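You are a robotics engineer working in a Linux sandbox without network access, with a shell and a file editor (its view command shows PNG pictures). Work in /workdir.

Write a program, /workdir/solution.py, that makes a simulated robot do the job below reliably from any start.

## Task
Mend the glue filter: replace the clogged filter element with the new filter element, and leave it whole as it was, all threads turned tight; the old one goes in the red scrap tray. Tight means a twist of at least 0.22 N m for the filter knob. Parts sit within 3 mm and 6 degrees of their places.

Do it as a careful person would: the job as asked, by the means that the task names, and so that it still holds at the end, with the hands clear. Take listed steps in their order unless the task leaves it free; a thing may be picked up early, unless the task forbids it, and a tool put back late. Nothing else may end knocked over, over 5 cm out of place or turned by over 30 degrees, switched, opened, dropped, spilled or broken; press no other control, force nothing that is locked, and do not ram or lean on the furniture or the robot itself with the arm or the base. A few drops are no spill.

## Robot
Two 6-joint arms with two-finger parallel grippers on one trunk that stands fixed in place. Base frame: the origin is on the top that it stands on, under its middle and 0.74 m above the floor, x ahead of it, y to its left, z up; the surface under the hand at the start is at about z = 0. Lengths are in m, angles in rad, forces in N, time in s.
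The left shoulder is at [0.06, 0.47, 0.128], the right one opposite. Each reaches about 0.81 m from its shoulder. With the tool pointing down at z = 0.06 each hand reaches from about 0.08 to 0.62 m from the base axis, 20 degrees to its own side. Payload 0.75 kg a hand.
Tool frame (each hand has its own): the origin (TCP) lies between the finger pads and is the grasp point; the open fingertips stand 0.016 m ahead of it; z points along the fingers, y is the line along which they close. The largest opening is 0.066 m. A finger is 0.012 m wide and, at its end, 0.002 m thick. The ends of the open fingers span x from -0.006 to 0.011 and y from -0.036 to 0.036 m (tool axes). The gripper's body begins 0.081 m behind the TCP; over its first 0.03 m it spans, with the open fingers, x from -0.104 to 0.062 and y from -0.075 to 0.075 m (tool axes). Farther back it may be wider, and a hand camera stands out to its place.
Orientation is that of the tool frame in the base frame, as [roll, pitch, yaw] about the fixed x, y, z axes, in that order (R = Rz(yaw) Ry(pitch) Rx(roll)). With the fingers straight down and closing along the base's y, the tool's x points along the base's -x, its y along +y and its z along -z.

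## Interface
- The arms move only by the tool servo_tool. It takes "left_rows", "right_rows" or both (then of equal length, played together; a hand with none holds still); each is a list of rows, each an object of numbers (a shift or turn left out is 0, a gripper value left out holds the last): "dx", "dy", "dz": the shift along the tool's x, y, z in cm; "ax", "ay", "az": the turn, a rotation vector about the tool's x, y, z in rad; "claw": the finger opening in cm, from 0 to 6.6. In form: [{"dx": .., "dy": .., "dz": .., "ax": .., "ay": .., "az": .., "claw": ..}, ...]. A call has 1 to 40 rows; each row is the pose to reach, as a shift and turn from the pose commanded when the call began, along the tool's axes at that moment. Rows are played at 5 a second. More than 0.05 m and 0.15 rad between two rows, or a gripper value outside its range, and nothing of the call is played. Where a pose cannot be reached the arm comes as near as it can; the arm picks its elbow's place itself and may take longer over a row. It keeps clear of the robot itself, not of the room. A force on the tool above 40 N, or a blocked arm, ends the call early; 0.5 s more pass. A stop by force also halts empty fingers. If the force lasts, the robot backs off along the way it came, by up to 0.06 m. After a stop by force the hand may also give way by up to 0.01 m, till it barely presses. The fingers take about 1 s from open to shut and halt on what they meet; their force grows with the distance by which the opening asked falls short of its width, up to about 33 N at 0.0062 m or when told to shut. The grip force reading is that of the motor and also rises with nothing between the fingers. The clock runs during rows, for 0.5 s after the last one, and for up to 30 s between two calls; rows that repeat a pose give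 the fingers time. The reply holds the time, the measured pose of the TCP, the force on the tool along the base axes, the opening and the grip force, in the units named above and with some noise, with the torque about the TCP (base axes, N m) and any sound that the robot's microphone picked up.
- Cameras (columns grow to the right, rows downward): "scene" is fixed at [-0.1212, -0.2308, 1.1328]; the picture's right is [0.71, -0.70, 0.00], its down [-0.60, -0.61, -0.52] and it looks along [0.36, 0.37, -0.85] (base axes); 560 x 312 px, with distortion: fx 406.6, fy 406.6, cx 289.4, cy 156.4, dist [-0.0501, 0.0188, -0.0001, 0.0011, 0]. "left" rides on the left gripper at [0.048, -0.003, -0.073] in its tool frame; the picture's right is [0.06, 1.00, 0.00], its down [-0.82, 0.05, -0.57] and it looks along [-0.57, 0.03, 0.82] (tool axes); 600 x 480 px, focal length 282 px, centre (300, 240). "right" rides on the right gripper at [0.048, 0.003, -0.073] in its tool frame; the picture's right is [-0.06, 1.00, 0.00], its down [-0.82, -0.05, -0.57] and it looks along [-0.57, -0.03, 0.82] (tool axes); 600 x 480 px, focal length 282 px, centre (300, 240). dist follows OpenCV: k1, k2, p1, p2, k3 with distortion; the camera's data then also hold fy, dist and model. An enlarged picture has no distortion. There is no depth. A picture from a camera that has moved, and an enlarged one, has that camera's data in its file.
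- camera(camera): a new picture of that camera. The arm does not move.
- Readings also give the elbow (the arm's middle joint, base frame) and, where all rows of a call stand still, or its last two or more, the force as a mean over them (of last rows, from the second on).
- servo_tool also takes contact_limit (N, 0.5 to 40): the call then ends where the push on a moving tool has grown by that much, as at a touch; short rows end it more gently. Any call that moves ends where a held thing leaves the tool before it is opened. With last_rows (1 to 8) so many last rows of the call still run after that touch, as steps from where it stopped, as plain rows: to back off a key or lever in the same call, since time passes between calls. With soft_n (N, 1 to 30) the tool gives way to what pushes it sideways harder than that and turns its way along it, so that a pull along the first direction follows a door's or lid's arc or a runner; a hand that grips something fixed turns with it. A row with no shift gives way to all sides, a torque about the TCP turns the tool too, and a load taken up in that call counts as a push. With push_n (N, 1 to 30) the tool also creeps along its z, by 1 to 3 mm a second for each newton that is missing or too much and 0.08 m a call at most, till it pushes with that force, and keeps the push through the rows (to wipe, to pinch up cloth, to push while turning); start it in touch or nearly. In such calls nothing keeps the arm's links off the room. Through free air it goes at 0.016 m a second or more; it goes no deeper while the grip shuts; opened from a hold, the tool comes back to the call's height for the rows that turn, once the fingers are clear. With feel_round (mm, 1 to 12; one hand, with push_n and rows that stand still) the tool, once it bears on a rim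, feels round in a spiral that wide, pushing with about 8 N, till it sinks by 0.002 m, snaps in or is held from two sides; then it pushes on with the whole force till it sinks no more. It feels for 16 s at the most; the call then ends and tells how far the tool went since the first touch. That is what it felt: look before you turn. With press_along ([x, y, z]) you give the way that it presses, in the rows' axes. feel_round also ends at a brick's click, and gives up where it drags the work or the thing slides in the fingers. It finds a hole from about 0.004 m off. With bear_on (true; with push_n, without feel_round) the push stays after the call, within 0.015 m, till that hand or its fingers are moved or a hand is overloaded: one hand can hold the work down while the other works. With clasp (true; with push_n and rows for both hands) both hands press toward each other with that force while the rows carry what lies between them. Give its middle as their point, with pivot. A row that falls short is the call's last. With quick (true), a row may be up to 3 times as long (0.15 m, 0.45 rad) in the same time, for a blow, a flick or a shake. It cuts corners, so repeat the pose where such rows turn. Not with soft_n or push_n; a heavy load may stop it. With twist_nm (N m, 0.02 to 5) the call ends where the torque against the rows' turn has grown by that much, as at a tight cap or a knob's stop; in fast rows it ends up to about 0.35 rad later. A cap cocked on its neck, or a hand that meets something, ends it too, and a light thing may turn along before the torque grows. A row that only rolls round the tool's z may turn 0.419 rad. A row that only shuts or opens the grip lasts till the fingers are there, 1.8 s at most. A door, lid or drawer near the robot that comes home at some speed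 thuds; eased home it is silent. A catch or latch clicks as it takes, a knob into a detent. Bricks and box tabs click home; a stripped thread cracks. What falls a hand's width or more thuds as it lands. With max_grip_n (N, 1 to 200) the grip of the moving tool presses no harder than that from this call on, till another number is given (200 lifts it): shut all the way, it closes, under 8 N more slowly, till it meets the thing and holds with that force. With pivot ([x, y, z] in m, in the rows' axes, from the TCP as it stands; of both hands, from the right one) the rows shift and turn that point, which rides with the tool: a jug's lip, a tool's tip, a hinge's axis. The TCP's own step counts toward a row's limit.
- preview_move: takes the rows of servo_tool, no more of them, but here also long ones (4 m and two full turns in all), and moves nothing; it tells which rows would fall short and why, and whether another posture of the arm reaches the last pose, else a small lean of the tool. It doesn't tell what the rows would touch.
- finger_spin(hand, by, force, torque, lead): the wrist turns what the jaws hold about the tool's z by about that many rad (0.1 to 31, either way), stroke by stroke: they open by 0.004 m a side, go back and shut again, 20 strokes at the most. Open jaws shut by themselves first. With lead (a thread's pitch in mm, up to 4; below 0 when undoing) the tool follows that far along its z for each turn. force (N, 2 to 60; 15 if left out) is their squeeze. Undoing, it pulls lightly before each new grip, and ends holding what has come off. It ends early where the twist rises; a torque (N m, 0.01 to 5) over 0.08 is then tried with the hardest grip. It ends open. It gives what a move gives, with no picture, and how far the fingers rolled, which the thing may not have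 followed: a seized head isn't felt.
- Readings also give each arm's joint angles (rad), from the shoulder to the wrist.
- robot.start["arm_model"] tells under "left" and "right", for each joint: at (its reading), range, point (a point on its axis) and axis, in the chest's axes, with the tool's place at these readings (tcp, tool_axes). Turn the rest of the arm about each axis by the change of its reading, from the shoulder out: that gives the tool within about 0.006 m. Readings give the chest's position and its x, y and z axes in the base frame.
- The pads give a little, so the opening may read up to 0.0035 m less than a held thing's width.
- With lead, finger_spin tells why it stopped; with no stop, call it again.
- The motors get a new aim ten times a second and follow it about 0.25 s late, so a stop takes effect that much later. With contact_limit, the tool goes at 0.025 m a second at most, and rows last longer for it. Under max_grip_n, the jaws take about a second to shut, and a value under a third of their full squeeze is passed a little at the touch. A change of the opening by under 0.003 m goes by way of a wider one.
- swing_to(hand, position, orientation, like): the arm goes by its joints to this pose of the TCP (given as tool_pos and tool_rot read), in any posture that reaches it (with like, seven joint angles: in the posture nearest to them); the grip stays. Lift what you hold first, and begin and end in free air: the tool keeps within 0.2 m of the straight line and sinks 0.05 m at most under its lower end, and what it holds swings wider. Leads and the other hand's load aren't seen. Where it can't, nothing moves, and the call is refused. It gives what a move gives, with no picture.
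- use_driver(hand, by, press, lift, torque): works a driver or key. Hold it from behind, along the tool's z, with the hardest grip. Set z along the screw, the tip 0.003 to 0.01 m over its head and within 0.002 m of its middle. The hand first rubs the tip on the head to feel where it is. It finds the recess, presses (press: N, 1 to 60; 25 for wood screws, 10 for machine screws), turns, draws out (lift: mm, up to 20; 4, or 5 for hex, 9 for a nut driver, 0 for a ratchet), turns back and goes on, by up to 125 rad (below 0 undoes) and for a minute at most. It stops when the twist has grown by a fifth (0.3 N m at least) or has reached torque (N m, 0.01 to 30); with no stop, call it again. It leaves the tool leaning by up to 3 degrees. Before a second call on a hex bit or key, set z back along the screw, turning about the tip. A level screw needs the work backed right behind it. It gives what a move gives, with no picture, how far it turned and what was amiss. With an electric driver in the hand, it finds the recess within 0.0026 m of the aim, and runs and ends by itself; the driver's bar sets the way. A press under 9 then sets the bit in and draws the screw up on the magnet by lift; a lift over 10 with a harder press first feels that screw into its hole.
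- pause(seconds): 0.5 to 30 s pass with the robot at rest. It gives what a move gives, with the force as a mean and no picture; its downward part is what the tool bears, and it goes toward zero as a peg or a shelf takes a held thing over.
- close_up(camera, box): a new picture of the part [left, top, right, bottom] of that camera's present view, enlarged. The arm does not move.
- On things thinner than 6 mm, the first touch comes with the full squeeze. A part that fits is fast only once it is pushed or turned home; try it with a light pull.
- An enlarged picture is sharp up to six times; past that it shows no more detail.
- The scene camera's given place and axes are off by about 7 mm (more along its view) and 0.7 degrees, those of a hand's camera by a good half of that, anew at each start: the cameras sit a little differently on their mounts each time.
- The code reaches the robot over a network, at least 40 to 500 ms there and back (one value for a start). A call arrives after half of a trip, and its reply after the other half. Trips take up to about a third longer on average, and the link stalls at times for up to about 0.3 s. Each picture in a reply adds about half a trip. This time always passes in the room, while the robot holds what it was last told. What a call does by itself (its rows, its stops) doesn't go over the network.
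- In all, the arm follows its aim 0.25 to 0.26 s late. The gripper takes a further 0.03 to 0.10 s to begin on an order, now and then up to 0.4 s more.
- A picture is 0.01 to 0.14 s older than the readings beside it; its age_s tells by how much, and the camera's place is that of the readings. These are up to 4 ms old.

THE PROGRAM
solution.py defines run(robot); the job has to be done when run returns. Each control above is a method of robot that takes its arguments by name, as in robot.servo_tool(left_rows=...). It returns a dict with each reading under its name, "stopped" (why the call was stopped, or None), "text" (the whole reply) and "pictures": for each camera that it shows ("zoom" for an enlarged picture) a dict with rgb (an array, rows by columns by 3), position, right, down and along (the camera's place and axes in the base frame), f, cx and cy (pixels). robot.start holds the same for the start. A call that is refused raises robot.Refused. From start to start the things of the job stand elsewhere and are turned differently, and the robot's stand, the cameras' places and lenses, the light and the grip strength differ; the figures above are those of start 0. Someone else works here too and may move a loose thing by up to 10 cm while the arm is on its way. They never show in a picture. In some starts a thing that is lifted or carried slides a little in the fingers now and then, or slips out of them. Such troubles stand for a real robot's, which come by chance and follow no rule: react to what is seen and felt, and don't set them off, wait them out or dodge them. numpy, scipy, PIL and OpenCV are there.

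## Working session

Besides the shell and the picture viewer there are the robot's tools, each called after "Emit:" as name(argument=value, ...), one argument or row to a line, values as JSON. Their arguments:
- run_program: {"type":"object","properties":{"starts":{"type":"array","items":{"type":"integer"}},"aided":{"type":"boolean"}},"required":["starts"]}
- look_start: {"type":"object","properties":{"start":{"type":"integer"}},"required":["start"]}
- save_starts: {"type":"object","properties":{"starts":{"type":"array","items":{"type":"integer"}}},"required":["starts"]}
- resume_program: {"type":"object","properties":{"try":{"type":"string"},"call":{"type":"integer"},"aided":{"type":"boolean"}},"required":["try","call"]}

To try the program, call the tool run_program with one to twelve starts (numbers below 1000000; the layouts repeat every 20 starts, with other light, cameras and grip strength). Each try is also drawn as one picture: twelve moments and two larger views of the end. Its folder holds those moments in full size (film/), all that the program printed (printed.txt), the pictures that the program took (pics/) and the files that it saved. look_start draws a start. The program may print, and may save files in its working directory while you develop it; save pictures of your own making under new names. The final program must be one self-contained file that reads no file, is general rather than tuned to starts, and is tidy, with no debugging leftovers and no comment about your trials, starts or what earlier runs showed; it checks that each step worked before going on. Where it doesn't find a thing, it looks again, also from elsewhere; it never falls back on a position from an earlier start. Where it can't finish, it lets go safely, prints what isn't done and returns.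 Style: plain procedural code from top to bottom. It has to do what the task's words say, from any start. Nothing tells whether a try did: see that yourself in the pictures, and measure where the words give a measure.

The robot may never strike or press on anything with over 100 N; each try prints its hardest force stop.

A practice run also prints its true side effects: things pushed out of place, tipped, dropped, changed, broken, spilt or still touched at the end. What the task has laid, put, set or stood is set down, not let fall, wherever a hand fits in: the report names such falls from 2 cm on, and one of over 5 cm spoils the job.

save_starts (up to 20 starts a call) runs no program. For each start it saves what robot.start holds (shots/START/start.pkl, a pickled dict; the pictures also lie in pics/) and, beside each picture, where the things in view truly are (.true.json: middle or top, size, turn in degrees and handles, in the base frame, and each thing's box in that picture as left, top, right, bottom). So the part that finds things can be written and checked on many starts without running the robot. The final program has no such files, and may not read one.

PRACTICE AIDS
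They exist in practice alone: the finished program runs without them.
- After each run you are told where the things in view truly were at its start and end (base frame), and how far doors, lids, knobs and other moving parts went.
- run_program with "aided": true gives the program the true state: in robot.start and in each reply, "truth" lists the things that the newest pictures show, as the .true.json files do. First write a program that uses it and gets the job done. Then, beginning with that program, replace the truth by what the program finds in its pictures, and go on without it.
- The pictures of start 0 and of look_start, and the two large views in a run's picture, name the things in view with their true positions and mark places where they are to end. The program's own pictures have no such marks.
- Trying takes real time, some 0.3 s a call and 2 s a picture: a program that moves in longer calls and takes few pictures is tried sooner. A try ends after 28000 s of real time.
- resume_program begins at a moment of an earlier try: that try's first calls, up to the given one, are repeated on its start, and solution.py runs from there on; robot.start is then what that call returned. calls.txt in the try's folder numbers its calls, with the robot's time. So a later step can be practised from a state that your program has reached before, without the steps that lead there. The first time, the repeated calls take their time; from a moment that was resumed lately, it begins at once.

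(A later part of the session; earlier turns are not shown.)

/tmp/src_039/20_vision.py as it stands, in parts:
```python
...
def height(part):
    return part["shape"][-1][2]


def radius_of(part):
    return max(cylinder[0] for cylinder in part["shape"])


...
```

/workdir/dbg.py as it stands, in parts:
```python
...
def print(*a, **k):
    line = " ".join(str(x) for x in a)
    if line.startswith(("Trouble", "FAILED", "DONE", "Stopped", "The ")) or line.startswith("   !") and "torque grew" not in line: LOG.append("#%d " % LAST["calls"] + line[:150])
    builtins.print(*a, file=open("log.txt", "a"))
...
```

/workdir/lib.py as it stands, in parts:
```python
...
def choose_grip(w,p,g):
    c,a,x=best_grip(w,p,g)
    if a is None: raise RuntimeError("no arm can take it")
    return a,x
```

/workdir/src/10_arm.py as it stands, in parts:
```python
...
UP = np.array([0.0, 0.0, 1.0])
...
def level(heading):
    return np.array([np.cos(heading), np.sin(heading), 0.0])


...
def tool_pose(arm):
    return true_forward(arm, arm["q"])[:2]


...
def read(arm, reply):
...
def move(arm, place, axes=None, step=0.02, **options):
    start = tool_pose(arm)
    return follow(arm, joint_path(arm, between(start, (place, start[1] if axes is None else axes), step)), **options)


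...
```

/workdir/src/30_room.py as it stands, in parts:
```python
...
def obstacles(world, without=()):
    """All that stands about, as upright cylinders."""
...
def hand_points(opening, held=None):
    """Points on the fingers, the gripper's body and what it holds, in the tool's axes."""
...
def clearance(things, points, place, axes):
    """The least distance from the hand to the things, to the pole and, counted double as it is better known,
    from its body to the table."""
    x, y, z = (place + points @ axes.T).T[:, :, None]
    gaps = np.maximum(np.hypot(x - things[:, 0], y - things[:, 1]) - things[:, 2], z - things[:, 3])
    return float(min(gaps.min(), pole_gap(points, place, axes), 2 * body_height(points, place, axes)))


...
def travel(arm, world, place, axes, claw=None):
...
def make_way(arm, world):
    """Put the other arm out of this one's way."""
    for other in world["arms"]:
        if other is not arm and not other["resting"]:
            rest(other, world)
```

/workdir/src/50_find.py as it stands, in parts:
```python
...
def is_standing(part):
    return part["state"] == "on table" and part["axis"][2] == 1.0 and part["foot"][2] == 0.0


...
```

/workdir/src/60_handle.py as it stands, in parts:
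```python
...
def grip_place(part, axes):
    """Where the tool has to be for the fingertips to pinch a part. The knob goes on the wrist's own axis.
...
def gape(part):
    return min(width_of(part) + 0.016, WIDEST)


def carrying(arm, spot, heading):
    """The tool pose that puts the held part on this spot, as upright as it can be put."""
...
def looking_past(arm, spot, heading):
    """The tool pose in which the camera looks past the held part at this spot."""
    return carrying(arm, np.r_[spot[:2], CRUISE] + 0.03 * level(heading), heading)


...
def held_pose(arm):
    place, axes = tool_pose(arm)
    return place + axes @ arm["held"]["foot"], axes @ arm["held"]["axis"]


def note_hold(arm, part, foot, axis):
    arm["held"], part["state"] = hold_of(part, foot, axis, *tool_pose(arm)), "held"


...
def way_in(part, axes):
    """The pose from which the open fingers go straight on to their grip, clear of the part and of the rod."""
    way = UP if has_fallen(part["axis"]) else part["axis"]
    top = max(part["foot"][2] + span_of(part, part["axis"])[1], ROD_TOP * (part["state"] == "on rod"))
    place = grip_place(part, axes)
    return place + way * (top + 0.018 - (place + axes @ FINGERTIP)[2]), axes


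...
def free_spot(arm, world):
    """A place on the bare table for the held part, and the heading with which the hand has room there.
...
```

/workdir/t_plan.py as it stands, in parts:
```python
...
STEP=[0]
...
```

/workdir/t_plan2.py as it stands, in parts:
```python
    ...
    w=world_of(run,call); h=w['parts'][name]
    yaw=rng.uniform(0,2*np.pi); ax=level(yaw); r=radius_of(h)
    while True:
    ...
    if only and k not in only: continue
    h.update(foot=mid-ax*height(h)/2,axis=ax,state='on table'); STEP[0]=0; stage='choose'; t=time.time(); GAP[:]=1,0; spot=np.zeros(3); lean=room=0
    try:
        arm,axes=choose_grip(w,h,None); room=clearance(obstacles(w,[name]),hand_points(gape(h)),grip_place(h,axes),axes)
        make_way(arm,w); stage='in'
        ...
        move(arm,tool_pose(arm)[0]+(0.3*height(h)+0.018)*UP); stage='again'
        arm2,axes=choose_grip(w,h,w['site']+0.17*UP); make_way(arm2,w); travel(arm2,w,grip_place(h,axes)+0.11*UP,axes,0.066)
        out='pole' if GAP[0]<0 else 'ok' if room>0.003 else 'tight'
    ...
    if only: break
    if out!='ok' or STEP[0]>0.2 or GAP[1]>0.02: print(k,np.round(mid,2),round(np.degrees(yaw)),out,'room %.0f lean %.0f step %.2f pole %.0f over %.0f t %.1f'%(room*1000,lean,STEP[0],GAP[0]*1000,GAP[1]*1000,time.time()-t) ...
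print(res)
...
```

```bash
cd /workdir && python3 - <<'EOF'
s=open('t_plan2.py').read()
a=s.index("        arm,axes=choose_grip(w,h,None)"); b=s.index("        arm2,axes=")
s=s[:a]+'''        n=0; room=1
        while not is_standing(h):
            n+=1; stage='choose%d'%n
            if n>3: raise RuntimeError('loop')
            arm,axes=choose_grip(w,h,None); room=min(room,clearance(obstacles(w,[name]),hand_points(gape(h)),grip_place(h,axes),axes))
            make_way(arm,w); stage='in'
            travel(arm,w,*way_in(h,axes),gape(h)); move(arm,grip_place(h,axes),axes); note_hold(arm,h,h['foot'],h['axis'])
            move(arm,tool_pose(arm)[0]+0.06*UP); stage='spot'
            spot,heading=free_spot(arm,w); stage='look'
            travel(arm,w,*looking_past(arm,spot,heading)); stage='down'
            travel(arm,w,*carrying(arm,spot+0.02*UP,heading)); move(arm,*carrying(arm,spot,heading))
            lean=np.degrees(np.arctan2(arm['held']['axis'][0],-arm['held']['axis'][2]))
            if arm['held']['tilt']<1: h.update(foot=spot,axis=UP,state='on table')
            else: h.update(zip(('foot','axis'),held_pose(arm)),state='on table')
            arm['held']=None
            move(arm,tool_pose(arm)[0]+(0.3*height(h)+0.018)*UP)
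        stage='again'
'''+s[b:]
s=s.replace("if out!='ok' or STEP[0]>0.2 or GAP[1]>0.02: print(k,","if out!='ok' or n>1 or time.time()-t>10: print(k,'n',n,")
s=s.replace("ax=level(yaw); r=radius_of(h)","ax=level(yaw) if not os.environ.get('DOWN') else -UP; r=radius_of(h)").replace("h.update(foot=mid-ax*height(h)/2,axis=ax","mid[2]=r if ax[2]==0 else height(h)/2; h.update(foot=mid-ax*height(h)/2,axis=ax")
open('t_plan2.py','w').write(s)
EOF
(timeout 280 python3 t_plan2.py 5 "new element" 7 24; DOWN=1 timeout 280 python3 t_plan2.py 10 knob 1 10) > /tmp/o1 2>&1 & (timeout 280 python3 t_plan2.py 10 gasket 5 16;  DOWN=1 timeout 280 python3 t_plan2.py 5 disc 1 10) > /tmp/o2 2>&1; wait; cat /tmp/o1 /tmp/o2 | cut -c1-150
```

```text
0 n 1 [ 0.14 -0.24  0.02] 225 tight room 2 lean 64 step 0.13 pole 59 over 0 t 4.7 spot [ 0.13 -0.22  0.  ]
1 n 1 [0.07 0.17 0.02] 81 in the left arm has no smooth way to w room 24 lean 0 step 0.00 pole 1000 over 0 t 0.2 spot [0. 0. 0.]
2 n 1 [-0.08  0.02  0.02] 92 pole room 10 lean -50 step 0.20 pole -5 over 0 t 4.6 spot [0.08 0.21 0.  ]
6 n 1 [ 0.06 -0.08  0.02] 4 tight room -11 lean 50 step 0.10 pole 12 over 0 t 4.2 spot [0.08 0.21 0.  ]
7 n 1 [0.03 0.09 0.02] 72 in the left arm has no smooth way to w room -13 lean 0 step 0.00 pole 1000 over 0 t 0.2 spot [0. 0. 0.]
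8 n 2 [-0.07 -0.1   0.02] 116 tight room -0 lean 56 step 0.22 pole 14 over 0 t 10.8 spot [ 0.14 -0.23  0.  ]
10 n 1 [0.2  0.01 0.02] 145 tight room -16 lean -56 step 0.12 pole 25 over 0 t 2.8 spot [0.08 0.21 0.  ]
12 n 1 [0.14 0.13 0.02] 315 tight room -13 lean 50 step 0.10 pole 12 over 0 t 3.3 spot [0.08 0.21 0.  ]
14 n 2 [-0.04  0.12  0.02] 318 ok room 22 lean 64 step 0.13 pole 12 over 0 t 9.4 spot [0.08 0.21 0.  ]
15 n 1 [-0.08 -0.02  0.02] 86 choose1 no arm can take it room 1000 lean 0 step 0.00 pole 1000 over 0 t 0.1 spot [0. 0. 0.]
22 n 2 [-0.09  0.    0.02] 343 pole room 18 lean -73 step 0.14 pole -20 over 54 t 7.6 spot [0.08 0.21 0.  ]
23 n 1 [0.01 0.07 0.02] 323 choose1 no arm can take it room 1000 lean 0 step 0.00 pole 1000 over 0 t 0.0 spot [0. 0. 0.]
Counter({'ok': 13, 'tight': 5, 'in the left arm has no smooth way to w': 2, 'pole': 2, 'choose1 no arm can take it': 2})
0 n 2 [0.04 0.28 0.01] 184 ok room 18 lean 70 step 0.26 pole 56 over 0 t 9.8 spot [0.11 0.2  0.  ]
1 n 2 [-0.07  0.16  0.01] 152 ok room 18 lean 70 step 0.26 pole 56 over 0 t 8.7 spot [0.11 0.2  0.  ]
2 n 2 [0.05 0.19 0.01] 198 ok room 18 lean 70 step 0.26 pole 56 over 0 t 9.9 spot [0.11 0.2  0.  ]
3 n 2 [0.06 0.08 0.01] 284 ok room 9 lean 70 step 0.26 pole 35 over 0 t 9.9 spot [0.11 0.2  0.  ]
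4 n 1 [ 0.15 -0.12  0.01] 73 spot there is no free place for the knob room 11 lean 0 step 0.10 pole 65 over 0 t 142.2 spot [0. 0. 0.]
5 n 2 [ 0.1  -0.27  0.01] 101 ok room 3 lean -70 step 0.19 pole 37 over 0 t 10.9 spot [0.11 0.2  0.  ]
6 n 2 [0.22 0.14 0.01] 195 ok room 5 lean 67 step 0.11 pole 42 over 0 t 10.5 spot [0.11 0.2  0.  ]
7 n 2 [0.29 0.15 0.01] 349 ok room 14 lean 67 step 0.10 pole 53 over 28 t 13.1 spot [0.11 0.2  0.  ]
8 n 2 [-0.04 -0.15  0.01] 224 ok room 3 lean -70 step 0.19 pole 37 over 0 t 12.0 spot [0.11 0.2  0.  ]
9 n 2 [0.06 0.   0.01] 330 tight room -17 lean 70 step 0.26 pole 22 over 0 t 11.1 spot [0.11 0.2  0.  ]
Counter({'ok': 8, 'spot there is no free place for the knob': 1, 'tight': 1})
1 n 1 [0.24 0.02 0.02] 138 tight room -19 lean 50 step 0.12 pole 14 over 0 t 3.9 spot [0.06 0.16 0.  ]
2 n 2 [0.03 0.07 0.02] 235 ok room 15 lean 73 step 0.11 pole 24 over 0 t 7.2 spot [0.1  0.27 0.  ]
4 n 1 [0.07 0.02 0.02] 314 choose1 no arm can take it room 1000 lean 0 step 0.00 pole 1000 over 0 t 0.1 spot [0. 0. 0.]
7 n 1 [ 0.2  -0.15  0.02] 251 tight room -12 lean -64 step 0.13 pole 94 over 0 t 4.3 spot [ 0.09 -0.16  0.  ]
11 n 1 [0.16 0.22 0.02] 342 tight room -9 lean 50 step 0.11 pole 14 over 0 t 3.7 spot [0.06 0.16 0.  ]
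13 n 1 [ 0.07 -0.08  0.02] 167 tight room 1 lean 90 step 0.13 pole 12 over 0 t 3.1 spot [0.1  0.27 0.  ]
15 n 1 [ 0.2  -0.14  0.02] 136 tight room -12 lean 50 step 0.09 pole 14 over 0 t 3.8 spot [0.06 0.16 0.  ]
Counter({'ok': 10, 'tight': 5, 'choose1 no arm can take it': 1})
0 n 2 [-0.01  0.3   0.01] 184 ok room 17 lean 61 step 0.11 pole 31 over 0 t 10.8 spot [0.08 0.21 0.  ]
1 n 2 [ 0.14 -0.12  0.01] 152 ok room 18 lean 79 step 0.11 pole 18 over 0 t 12.3 spot [0.08 0.21 0.  ]
2 n 2 [0.15 0.19 0.01] 109 ok room 17 lean 61 step 0.12 pole 31 over 0 t 11.3 spot [0.08 0.21 0.  ]
3 n 2 [0.05 0.27 0.01] 94 ok room 15 lean 56 step 0.12 pole 54 over 0 t 10.5 spot [0.08 0.21 0.  ]
4 n 2 [0.17 0.15 0.01] 175 ok room 17 lean 61 step 0.11 pole 31 over 1 t 10.1 spot [0.08 0.21 0.  ]
5 n 2 [ 0.14 -0.18  0.01] 349 ok room 17 lean 61 step 0.11 pole 31 over 0 t 11.2 spot [0.08 0.21 0.  ]
6 n 2 [-0.09  0.08  0.01] 221 ok room 17 lean 61 step 0.17 pole 31 over 0 t 10.0 spot [0.08 0.21 0.  ]
7 n 2 [0.09 0.24 0.01] 22 ok room 17 lean 73 step 0.12 pole 30 over 0 t 11.3 spot [0.08 0.21 0.  ]
8 n 2 [-0.09  0.02  0.01] 302 pole room 15 lean 56 step 0.12 pole -18 over 34 t 10.7 spot [0.08 0.21 0.  ]
9 n 2 [ 0.15 -0.07  0.01] 271 tight room 1 lean 56 step 0.10 pole 9 over 0 t 10.5 spot [ 0.08 -0.13  0.  ]
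Counter({'ok': 8, 'pole': 1, 'tight': 1})
```

```bash
cd /workdir; ls; wc -l src/*.py; cat build.sh; cat final.py; cat res.sh; cat e4.py; cat e7.py
```

```text
an_fr.py
an_tr.py
build.sh
cal0.pkl
cal0.py
cal1.py
calsets.pkl
dbg.py
dv.py
e1.py
e2.py
e3.py
e4.py
e5.py
e6.py
e7.py
edge0.py
exp_common.py
final.py
fing0.py
kin0.py
last.sh
lib.py
lib0.py
mont.py
old_arm.py
pics
plot.py
res.sh
runs
shots
solution.py
src
start0
t_brown.py
t_cal.py
t_dim.py
t_fit.py
t_fp.py
t_hold.py
t_knob.py
t_model.py
t_model2.py
t_model3.py
t_near.py
t_pic.py
t_pic2.py
t_pic3.py
t_plan.py
t_plan2.py
t_play.py
t_reach.py
t_reg.py
t_scene.py
t_slips.py
t_stop.py
t_tail.py
t_tint.py
t_white.py
t_x.py
t_zoom.py
th_left.pkl
th_right.pkl
v
    7 src/00_head.py
   38 src/05_parts.py
  288 src/10_arm.py
  338 src/20_vision.py
  156 src/30_room.py
  133 src/40_calib.py
  271 src/50_find.py
  372 src/60_handle.py
  119 src/70_knob.py
  124 src/80_job.py
 1846 total
#!/bin/bash
# build.sh [extra file]: development build with the tracing helpers
cd /workdir; cat src/*.py dbg.py $1 > solution.py; python3 -c "import ast;ast.parse(open('solution.py').read())"
import glob, re, ast, sys
text = "".join(open(f).read() for f in sorted(glob.glob("/workdir/src/*.py")))
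out = []
for line in text.split("\n"):
    s = line.strip()
    if re.match(r"(trace|keep|note|tell|tell_hold|tell_miss|spy|checkpoint|wrap_up)\(", s):
        continue
    if s.startswith("print(") and not re.match(r'print\("(Trouble|The |Stopped)', s):
        continue
    out.append(line)
text = "\n".join(out)
ast.parse(text)
open(sys.argv[1] if len(sys.argv) > 1 else "/workdir/solution.py", "w").write(text)
print(len(out), "lines; long:", [(i + 1, len(l)) for i, l in enumerate(out) if len(l) > 120])
#!/bin/bash
# res.sh run call from to [file]
cd /workdir; (echo "RESUME = ('$1', $2); FROM, TO = $3, $4"; cat ${5:-e4.py}) > /tmp/e.py; ./build.sh /tmp/e.py

def run(robot):
    spy(robot)
    world = restore(robot, *RESUME)
    try:
        for k, (step, name, words) in list(enumerate(STEPS))[FROM:TO]:
            persist(world, step, world["parts"][name]); checkpoint(world, "%d %s" % (k, words))
        print("DONE")
    except RuntimeError as e:
        print("FAILED", e)
    finally: dump(site=world["site"], arms={a["side"]: {k: v for k, v in a.items() if k not in ("robot", "views", "reply")} for a in world["arms"]})
    summary()

# development only: lets parts go at a random moment of a carry
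_play, _grip, _let_go, _lift, DROP = play, grip, let_go, lift, {"left": None, "budget": {}}
def lift(arm, z):
    part = arm["held"]["part"]
    key = (part["name"], sum(p["state"] == "in tray" for p in DROP["parts"].values()))
    _lift(arm, z)
    if key not in DROP["budget"]:
        DROP["budget"][key] = 1
        if DROP["rng"].random() < DROPPED.get(part["name"], 0):
            DROP["left"] = int(DROP["rng"].integers(1, 28))
def let_go(arm, state):
    DROP["left"] = None
    _let_go(arm, state)
def play(arm, aims, claw=None, **options):
    if arm["held"] is not None and DROP["left"] is not None:
        if len(aims) < DROP["left"]:
            DROP["left"] -= len(aims)
        else:
            n, DROP["left"] = max(DROP["left"], 1), None
            _play(arm, aims[:n], claw, **options)
            print("The test drops the", arm["held"]["part"]["name"], "from", np.round(held_pose(arm)[0], 3))
            held, arm["held"] = arm["held"], None
            _play(arm, [arm["aim"]], 0.066); arm["held"] = held; _play(arm, [arm["aim"]], 0.0)
            arm["stopped"] = "test drop"
            return False
    return _play(arm, aims, claw, **options)
_make_world = make_world
def make_world(robot):
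    w = _make_world(robot); DROP["parts"] = w["parts"]
    DROP["rng"] = np.random.default_rng(int(robot.start["pictures"]["scene"]["rgb"].sum()))
    return w
DROPPED = {"knob": 0.25, "washer": 0.3, "disc": 0.3, "gasket": 0.3, "old element": 0.5, "new element": 0.5, "housing": 0.3}
```

```bash
cd /workdir; cat src/00_head.py src/05_parts.py src/10_arm.py
```

```text
import itertools

import cv2
import numpy as np
from scipy.optimize import least_squares
from scipy.spatial.transform import Rotation


# ---------------------------------------------------------------- what the things are like

# shape: cylinders (radius, from, to, colour) above the part's foot. seat: height of its foot in the whole filter;
# gates: heights of its foot at which it meets a narrow place on the way there. pinch: height of the fingertips above
# its foot when it stands, and width: their opening there; waist: where it is taken when it has fallen. squeeze in N.
ELEMENT = {"seat": 0.043, "gates": [0.157, 0.049], "pinch": 0.042, "width": 0.033, "waist": 0.042, "squeeze": 18,
           "reversible": True}
PARTS = {
    "knob": {"shape": [(0.0100, 0.0, 0.009, None), (0.0174, 0.009, 0.023, "dark")],
             "seat": 0.143, "gates": [0.157], "pinch": 0.012, "width": 0.035, "waist": 0.016, "squeeze": 30,
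             "rest": 0.151, "boss": "brass", "rough": 0.0009},
    "washer": {"shape": [(0.0119, 0.0, 0.005, "red")],
               "seat": 0.139, "gates": [0.157], "pinch": 0.0008, "width": 0.024, "waist": 0.0025, "squeeze": 20,
               "reversible": True},
    "housing": {"shape": [(0.0269, 0.0, 0.095, "blue"), (0.0080, 0.095, 0.104, "blue")],
                "seat": 0.035, "gates": [0.157, 0.064, 0.043], "pinch": 0.038, "width": 0.054, "waist": 0.07,
                "squeeze": 30, "boss": "lit blue", "glossy": True},
    "disc": {"shape": [(0.0179, 0.0, 0.003, "dark"), (0.0099, 0.003, 0.014, "dark")],
             "seat": 0.111, "gates": [0.157], "pinch": 0.006, "width": 0.020, "waist": 0.0015, "squeeze": 25},
    "gasket": {"shape": [(0.0169, 0.0, 0.008, "green")],
               "seat": 0.103, "gates": [0.157], "pinch": 0.0038, "width": 0.034, "waist": 0.004, "squeeze": 15,
               "reversible": True},
    "old element": dict(ELEMENT, shape=[(0.0169, 0.0, 0.004, "brown"), (0.0160, 0.004, 0.056, "brown"),
                                        (0.0169, 0.056, 0.060, "brown")]),
    "new element": dict(ELEMENT, shape=[(0.0169, 0.0, 0.004, "blue"), (0.0162, 0.004, 0.056, None),
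                                        (0.0169, 0.056, 0.060, "blue")]),
}
STACK = ["old element", "gasket", "disc", "housing", "washer", "knob"]
ROD_TOP, PITCH, KNOB_HOLE = 0.157, 0.00125, 0.00425
# The filter's block and the plate under it: half length, half width, top.
BLOCK, PLATE = (0.035, 0.035, 0.035), (0.075, 0.045, 0.006)
SCREWS = np.array([(x, y, 0.0065) for x in (-0.065, 0.065) for y in (-0.035, 0.035)])
TRAY_FLOOR, TRAY_RIM = 0.004, 0.035
FINGERTIP = np.array([0.0028, 0.0, 0.0158])
WIDEST = 0.066
BEVEL = 0.0006
TIGHT = 0.32

# ---------------------------------------------------------------- arm model

JOINTS = [0, 1, 3, 4, 5, 6]
UP = np.array([0.0, 0.0, 1.0])
# Calibration: offsets of five joints, sag of three, shift and turn of the camera, shift and tilt of the base,
# sideways slack of the fingers, and the yaw of the filter's plate.
OFFSETS, SAG, SHIFT, TURN = slice(0, 5), slice(5, 8), slice(8, 11), slice(11, 14)
BASE, TILT, SLACK, YAW = slice(14, 17), slice(17, 19), slice(19, 21), 21
CAL_SPREAD = np.array([0.02] * 2 + [0.04] * 3 + [0.02] * 3 + [0.005] * 3 + [0.008] * 3 + [0.03, 0.03, 0.0015] +
                      [0.008] * 2 + [0.0006] * 2 + [1.0])
JOINT_SCATTER = np.array([0.001, 0.002, 0.002, 0.002, 0.0025, 0.002])
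RUN_UP = np.array([0.003, 0.007, 0.010, 0.012, 0.013, 0.012])


def turn(vector):
    return cv2.Rodrigues(np.asarray(vector, float))[0]


def turn_of(matrix):
    return Rotation.from_matrix(matrix).as_rotvec()


def squared(matrix):
    u, _, vt = np.linalg.svd(np.array(matrix, float))
    return u @ vt


def unit(vector):
    return vector / np.maximum(np.linalg.norm(vector, axis=-1, keepdims=True), 1e-12)


def apart(a, b):
    """Distance as seen from above."""
    return float(np.hypot(a[0] - b[0], a[1] - b[1]))


def angle_between(a, b):
    return float(np.arccos(np.clip(a @ b, -1.0, 1.0)))


def tipping(axis):
    """The shortest turn from upright to this axis."""
    return turn(unit(np.cross(UP, axis) + [1e-9, 0.0, 0.0]) * angle_between(UP, axis))


def pointing_down(heading, lean=0.0):
    """Tool axes for fingers down and a camera that looks toward heading; lean tips the fingers that way."""
    return turn(UP * heading) @ np.diag([-1.0, 1.0, -1.0]) @ turn([0.0, -lean, 0.0])


def bearing(arm, place):
    return float(np.arctan2(place[1] - arm["base"][1], place[0] - arm["base"][0]))


def level(heading):
    return np.array([np.cos(heading), np.sin(heading), 0.0])


def forward(arm, q):
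    """Tool place, tool axes and Jacobian at joint angles q."""
    rot, shift, axes, points = np.eye(3), np.zeros(3), [], []
    for axis, point, angle in zip(arm["axes"], arm["points"], q - arm["zero"]):
        axes.append(rot @ axis)
        points.append(rot @ point + shift)
        rot = rot @ turn(axis * angle)
        shift = points[-1] - rot @ point
    place = rot @ arm["tcp"] + shift
    jac = np.vstack([np.cross(axes, place - np.array(points)).T, np.array(axes).T])
    return place, rot @ arm["tool"], jac


def true_forward(arm, q):
    """Where the tool really is when the joints read q."""
    cal, lever = arm["cal"], -forward(arm, q)[2][2]
    q = q + np.r_[0.0, cal[OFFSETS]]
    q[[1, 2, 4]] += cal[SAG] * (lever[[1, 2, 4]] - [0.45, 0.3, 0.0])
    place, axes, jac = forward(arm, q)
    tilt = turn(np.r_[cal[TILT], 0.0])
    return arm["base"] + cal[BASE] + tilt @ (place + axes[:, :2] @ cal[SLACK] - arm["base"]), tilt @ axes, jac


def inverse(arm, place, axes, q, model=true_forward):
    """Joint angles near q for a tool pose, and how far they miss it."""
    for _ in range(30):
        p, r, jac = model(arm, q)
        miss = np.r_[place - p, turn_of(axes @ r.T)]
        if np.linalg.norm(miss) < 2e-5:
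            break
        step = np.linalg.solve(jac.T @ jac + 1e-5 * np.eye(6), jac.T @ miss)
        q = np.clip(q + step * min(1.0, 0.4 / max(np.abs(step).max(), 1e-9)), *arm["range"].T)
    return q, float(np.linalg.norm(miss))


def posture(arm, place, axes):
    """Joint angles for a tool pose, starting from an unwound wrist, and how far they miss it."""
    guess = np.array([bearing(arm, place) * arm["axes"][0, 2], 0.2, 1.3, 0.0, 1.5, 0.0])
    _, unrolled, jac = forward(arm, guess)
    guess[5] = turn_of(axes @ unrolled.T) @ jac[3:, 5]
    return inverse(arm, place, axes, guess)


def reaches(arm, place, axes):
    """Whether the arm gets to this pose with its elbow and its wrist still well bent."""
    q, miss = posture(arm, place, axes)
    return miss < 1e-3 and q[2] > 0.4 and q[4] > 0.3


def tool_pose(arm):
    return true_forward(arm, arm["q"])[:2]


def picture_axes(picture):
    return squared(np.array([picture["right"], picture["down"], picture["along"]]).T)


def note_mount(arm, picture):
    """Where the camera is said to sit on the hand."""
    place, axes, _ = forward(arm, arm["q"])
    arm["mount"] = axes.T @ (picture["position"] - place), axes.T @ picture_axes(picture)


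def make_arm(robot, side):
    start = robot.start
    model, chest = start["arm_model"][side], np.array(start["chest position"])
    arm = {"robot": robot, "side": side, "zero": np.array(model["at"])[JOINTS],
           "points": np.array(model["point"])[JOINTS] + chest, "axes": unit(np.array(model["axis"])[JOINTS]),
           "range": np.array(model["range"])[JOINTS] + [0.05, -0.05], "tcp": np.array(model["tcp"]) + chest,
           "tool": squared(np.array(model["tool_axes"]).T), "cal": np.zeros(len(CAL_SPREAD)), "held": None,
           "friction": np.zeros((6, 2)), "doubt": np.tile(np.diag([0.003, 0.0015]) ** 2, (6, 1, 1))}
    arm["base"], arm["clockwise"] = arm["points"][1], np.sign(arm["axes"][5] @ arm["tool"][:, 2])
    read(arm, start)
    picture = start["pictures"][side]
    note_mount(arm, picture)
    arm["white"], arm["lens"] = table_colour(picture["rgb"]), lens_of(picture)
    arm["resting"] = False
    fix_aim(arm)
    return arm


def read(arm, reply):
    side = arm["side"]
    axes = Rotation.from_euler("xyz", reply[side + "_tool_rot"]).as_matrix()
    angles = np.array(reply[side + "_joint angles"])[JOINTS]
    arm["q"] = inverse(arm, np.array(reply[side + "_tool_pos"]), axes, angles, forward)[0]
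    arm["opening"] = reply[side + "_gripper_width"]
    arm["reply"] = reply


# ---------------------------------------------------------------- moving

def friction_band(arm, q):
    """Middle and half width of the band in which a joint's aim may lie without moving the joint."""
    lever = -forward(arm, q)[2][2]
    middle = np.array([0.0, 0.005 - 0.05 * lever[1], -0.031 * lever[2], 0.0, 0.001, 0.0])
    half = np.array([0.0030, 0.005 + 0.03 * abs(lever[1]), 0.024 * abs(lever[2]), 0.0035, 0.005, 0.0045])
    return middle + arm["friction"][:, 0], half + arm["friction"][:, 1]


def learn_friction(arm, aim, ways):
    """A joint that has just run had its aim on the band's edge: a Kalman step on middle and width."""
    middle, half = friction_band(arm, arm["q"])
    surprise = aim - arm["q"] - middle - ways * half
    for j in np.flatnonzero(ways):
        doubt, row = arm["doubt"][j] + np.diag([0.0005, 0.0002]) ** 2, np.array([1.0, ways[j]])
        gain = doubt @ row / (row @ doubt @ row + JOINT_SCATTER[j] ** 2)
        arm["friction"][j] += gain * np.clip(surprise[j], -0.008, 0.008)
        arm["doubt"][j] = doubt - np.outer(gain, row @ doubt)


def fix_aim(arm):
    """Give the arm an aim that is known outright, where it stands; rows only ever count from the last aim."""
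    arm["aim"] = arm["q"] + friction_band(arm, arm["q"])[0]
    place, axes, _ = forward(arm, arm["aim"])
    read(arm, arm["robot"].swing_to(hand=arm["side"], position=place.tolist(),
                                    orientation=Rotation.from_matrix(axes).as_euler("xyz").tolist()))


def has_hold(arm, part):
    return -0.0045 < arm["opening"] - width_of(part) < 0.003


def play(arm, aims, claw=None, **options):
    """Play joint aims as rows, in calls that turn by less than half a turn; False if one was stopped."""
    while aims:
        place, axes, _ = forward(arm, arm["aim"])
        rows = []
        for aim in aims[:40]:
            p, r, _ = forward(arm, aim)
            values = np.r_[100 * axes.T @ (p - place), turn_of(axes.T @ r)]
            rows.append(dict(zip(("dx", "dy", "dz", "ax", "ay", "az"), values.tolist())))
            if np.linalg.norm(values[3:]) > 2.7:
                break
        if claw is not None:
            rows[0]["claw"], claw = 100 * claw, None
        reply = arm["robot"].servo_tool(**{arm["side"] + "_rows": rows}, **options)
        read(arm, reply)
        arm["aim"], aims = aims[len(rows) - 1], aims[len(rows):]
        arm["stopped"] = "out of reach" if "out of reach" in reply["text"] else reply["stopped"]
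        trace(arm, "play")
        if arm["stopped"]:
            fix_aim(arm)
        if arm["held"] is not None and not has_hold(arm, arm["held"]["part"]):
            part = arm["held"]["part"]
            part.update(zip(("foot", "axis"), held_pose(arm)), state="missing", fell=True)
            arm["held"] = None
            raise RuntimeError("the %s has left the fingers" % part["name"])
        if arm["stopped"]:
            return False
    return True


def follow(arm, path, claw=None, free=True, **options):
    """Run the joints along a path of wanted readings. Each aim is led by its joint's friction, and eased back
    to the middle of the band at the end, so that the joint doesn't creep on."""
    path = list(path) + [path[-1]] * 3
    last, ways, run, aims = arm["q"], np.zeros(6), np.zeros(6), []
    for q in path:
        going = np.abs(q - last) > 0.0007
        now = np.where(going, np.sign(q - last), ways)
        run = np.where(now == ways, run, 0.0) + going * np.abs(q - last)
        ways, last = now, np.where(going, q, last)
        middle, half = friction_band(arm, q)
        aims.append(q + middle + ways * half)
    aims.append(path[-1] + middle)
    if not play(arm, aims, claw, **options):
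        return False
    trace(arm, "follow", ways=ways * (run > 0.004), goal=path[-1], edge=aims[-2], free=free)
    if free:
        learn_friction(arm, aims[-2], ways * (run > 0.004))
    return True


def between(start, end, step):
    """Poses along the straight way from one pose to another, the last included."""
    swing = turn_of(end[1] @ start[1].T)
    count = int(max(np.linalg.norm(end[0] - start[0]) / step, np.linalg.norm(swing) / 0.1)) + 1
    return [(start[0] + share * (end[0] - start[0]), turn(share * swing) @ start[1])
            for share in np.arange(1, count + 1) / count]


def joint_path(arm, poses):
    path = [arm["q"]]
    for place, axes in poses:
        path.append(inverse(arm, place, axes, path[-1])[0])
    return path[1:]


def move(arm, place, axes=None, step=0.02, **options):
    start = tool_pose(arm)
    return follow(arm, joint_path(arm, between(start, (place, start[1] if axes is None else axes), step)), **options)


def lower(arm, place, axes, step):
    """Go gently down to a pose; whether the tool got there. The joints' friction can feel like a touch, so a stop
    only counts if it comes again."""
    for _ in range(3):
        move(arm, place, axes, step, free=False, contact_limit=18)
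        if tool_pose(arm)[0][2] < place[2] + 0.005:
            return True
    return False


def settle(arm, place, axes, near=0.0005, rise=0.001, tries=8):
    """Bring the tool to a pose with as few joints as will do; they stick and slip, so it can take a few goes."""
    weight = np.array([1 / near, 1 / near, 1 / rise, 50.0, 50.0, 50.0])
    for left in range(tries, -1, -1):
        p, r, jac = true_forward(arm, arm["q"])
        miss = weight * np.r_[place - p, turn_of(axes @ r.T)]
        if max(np.hypot(*miss[:2]), abs(miss[2]), np.linalg.norm(miss[3:])) < 1.0:
            return True
        if not left:
            return False
        choices = []
        for chosen in map(np.array, itertools.product((False, True), repeat=6)):
            if chosen.any():
                a, step = weight[:, None] * jac[:, chosen], np.zeros(6)
                step[chosen] = np.linalg.lstsq(a, miss, rcond=None)[0]
                cost = np.sum((a @ step[chosen] - miss) ** 2) + 0.4 * np.sum((a * JOINT_SCATTER[chosen]) ** 2)
                choices.append((cost, step))
        step = min(choices, key=lambda choice: choice[0])[1]
        goal = arm["q"] + step
        run_up = np.sign(step) * np.maximum(np.abs(step), RUN_UP)
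        follow(arm, [goal - share * run_up for share in (1.0, 1.0, 0.5, 0.0)])


def jaws(arm, opening, force=None):
    play(arm, [arm["aim"]], opening, **({} if force is None else {"max_grip_n": force}))
```

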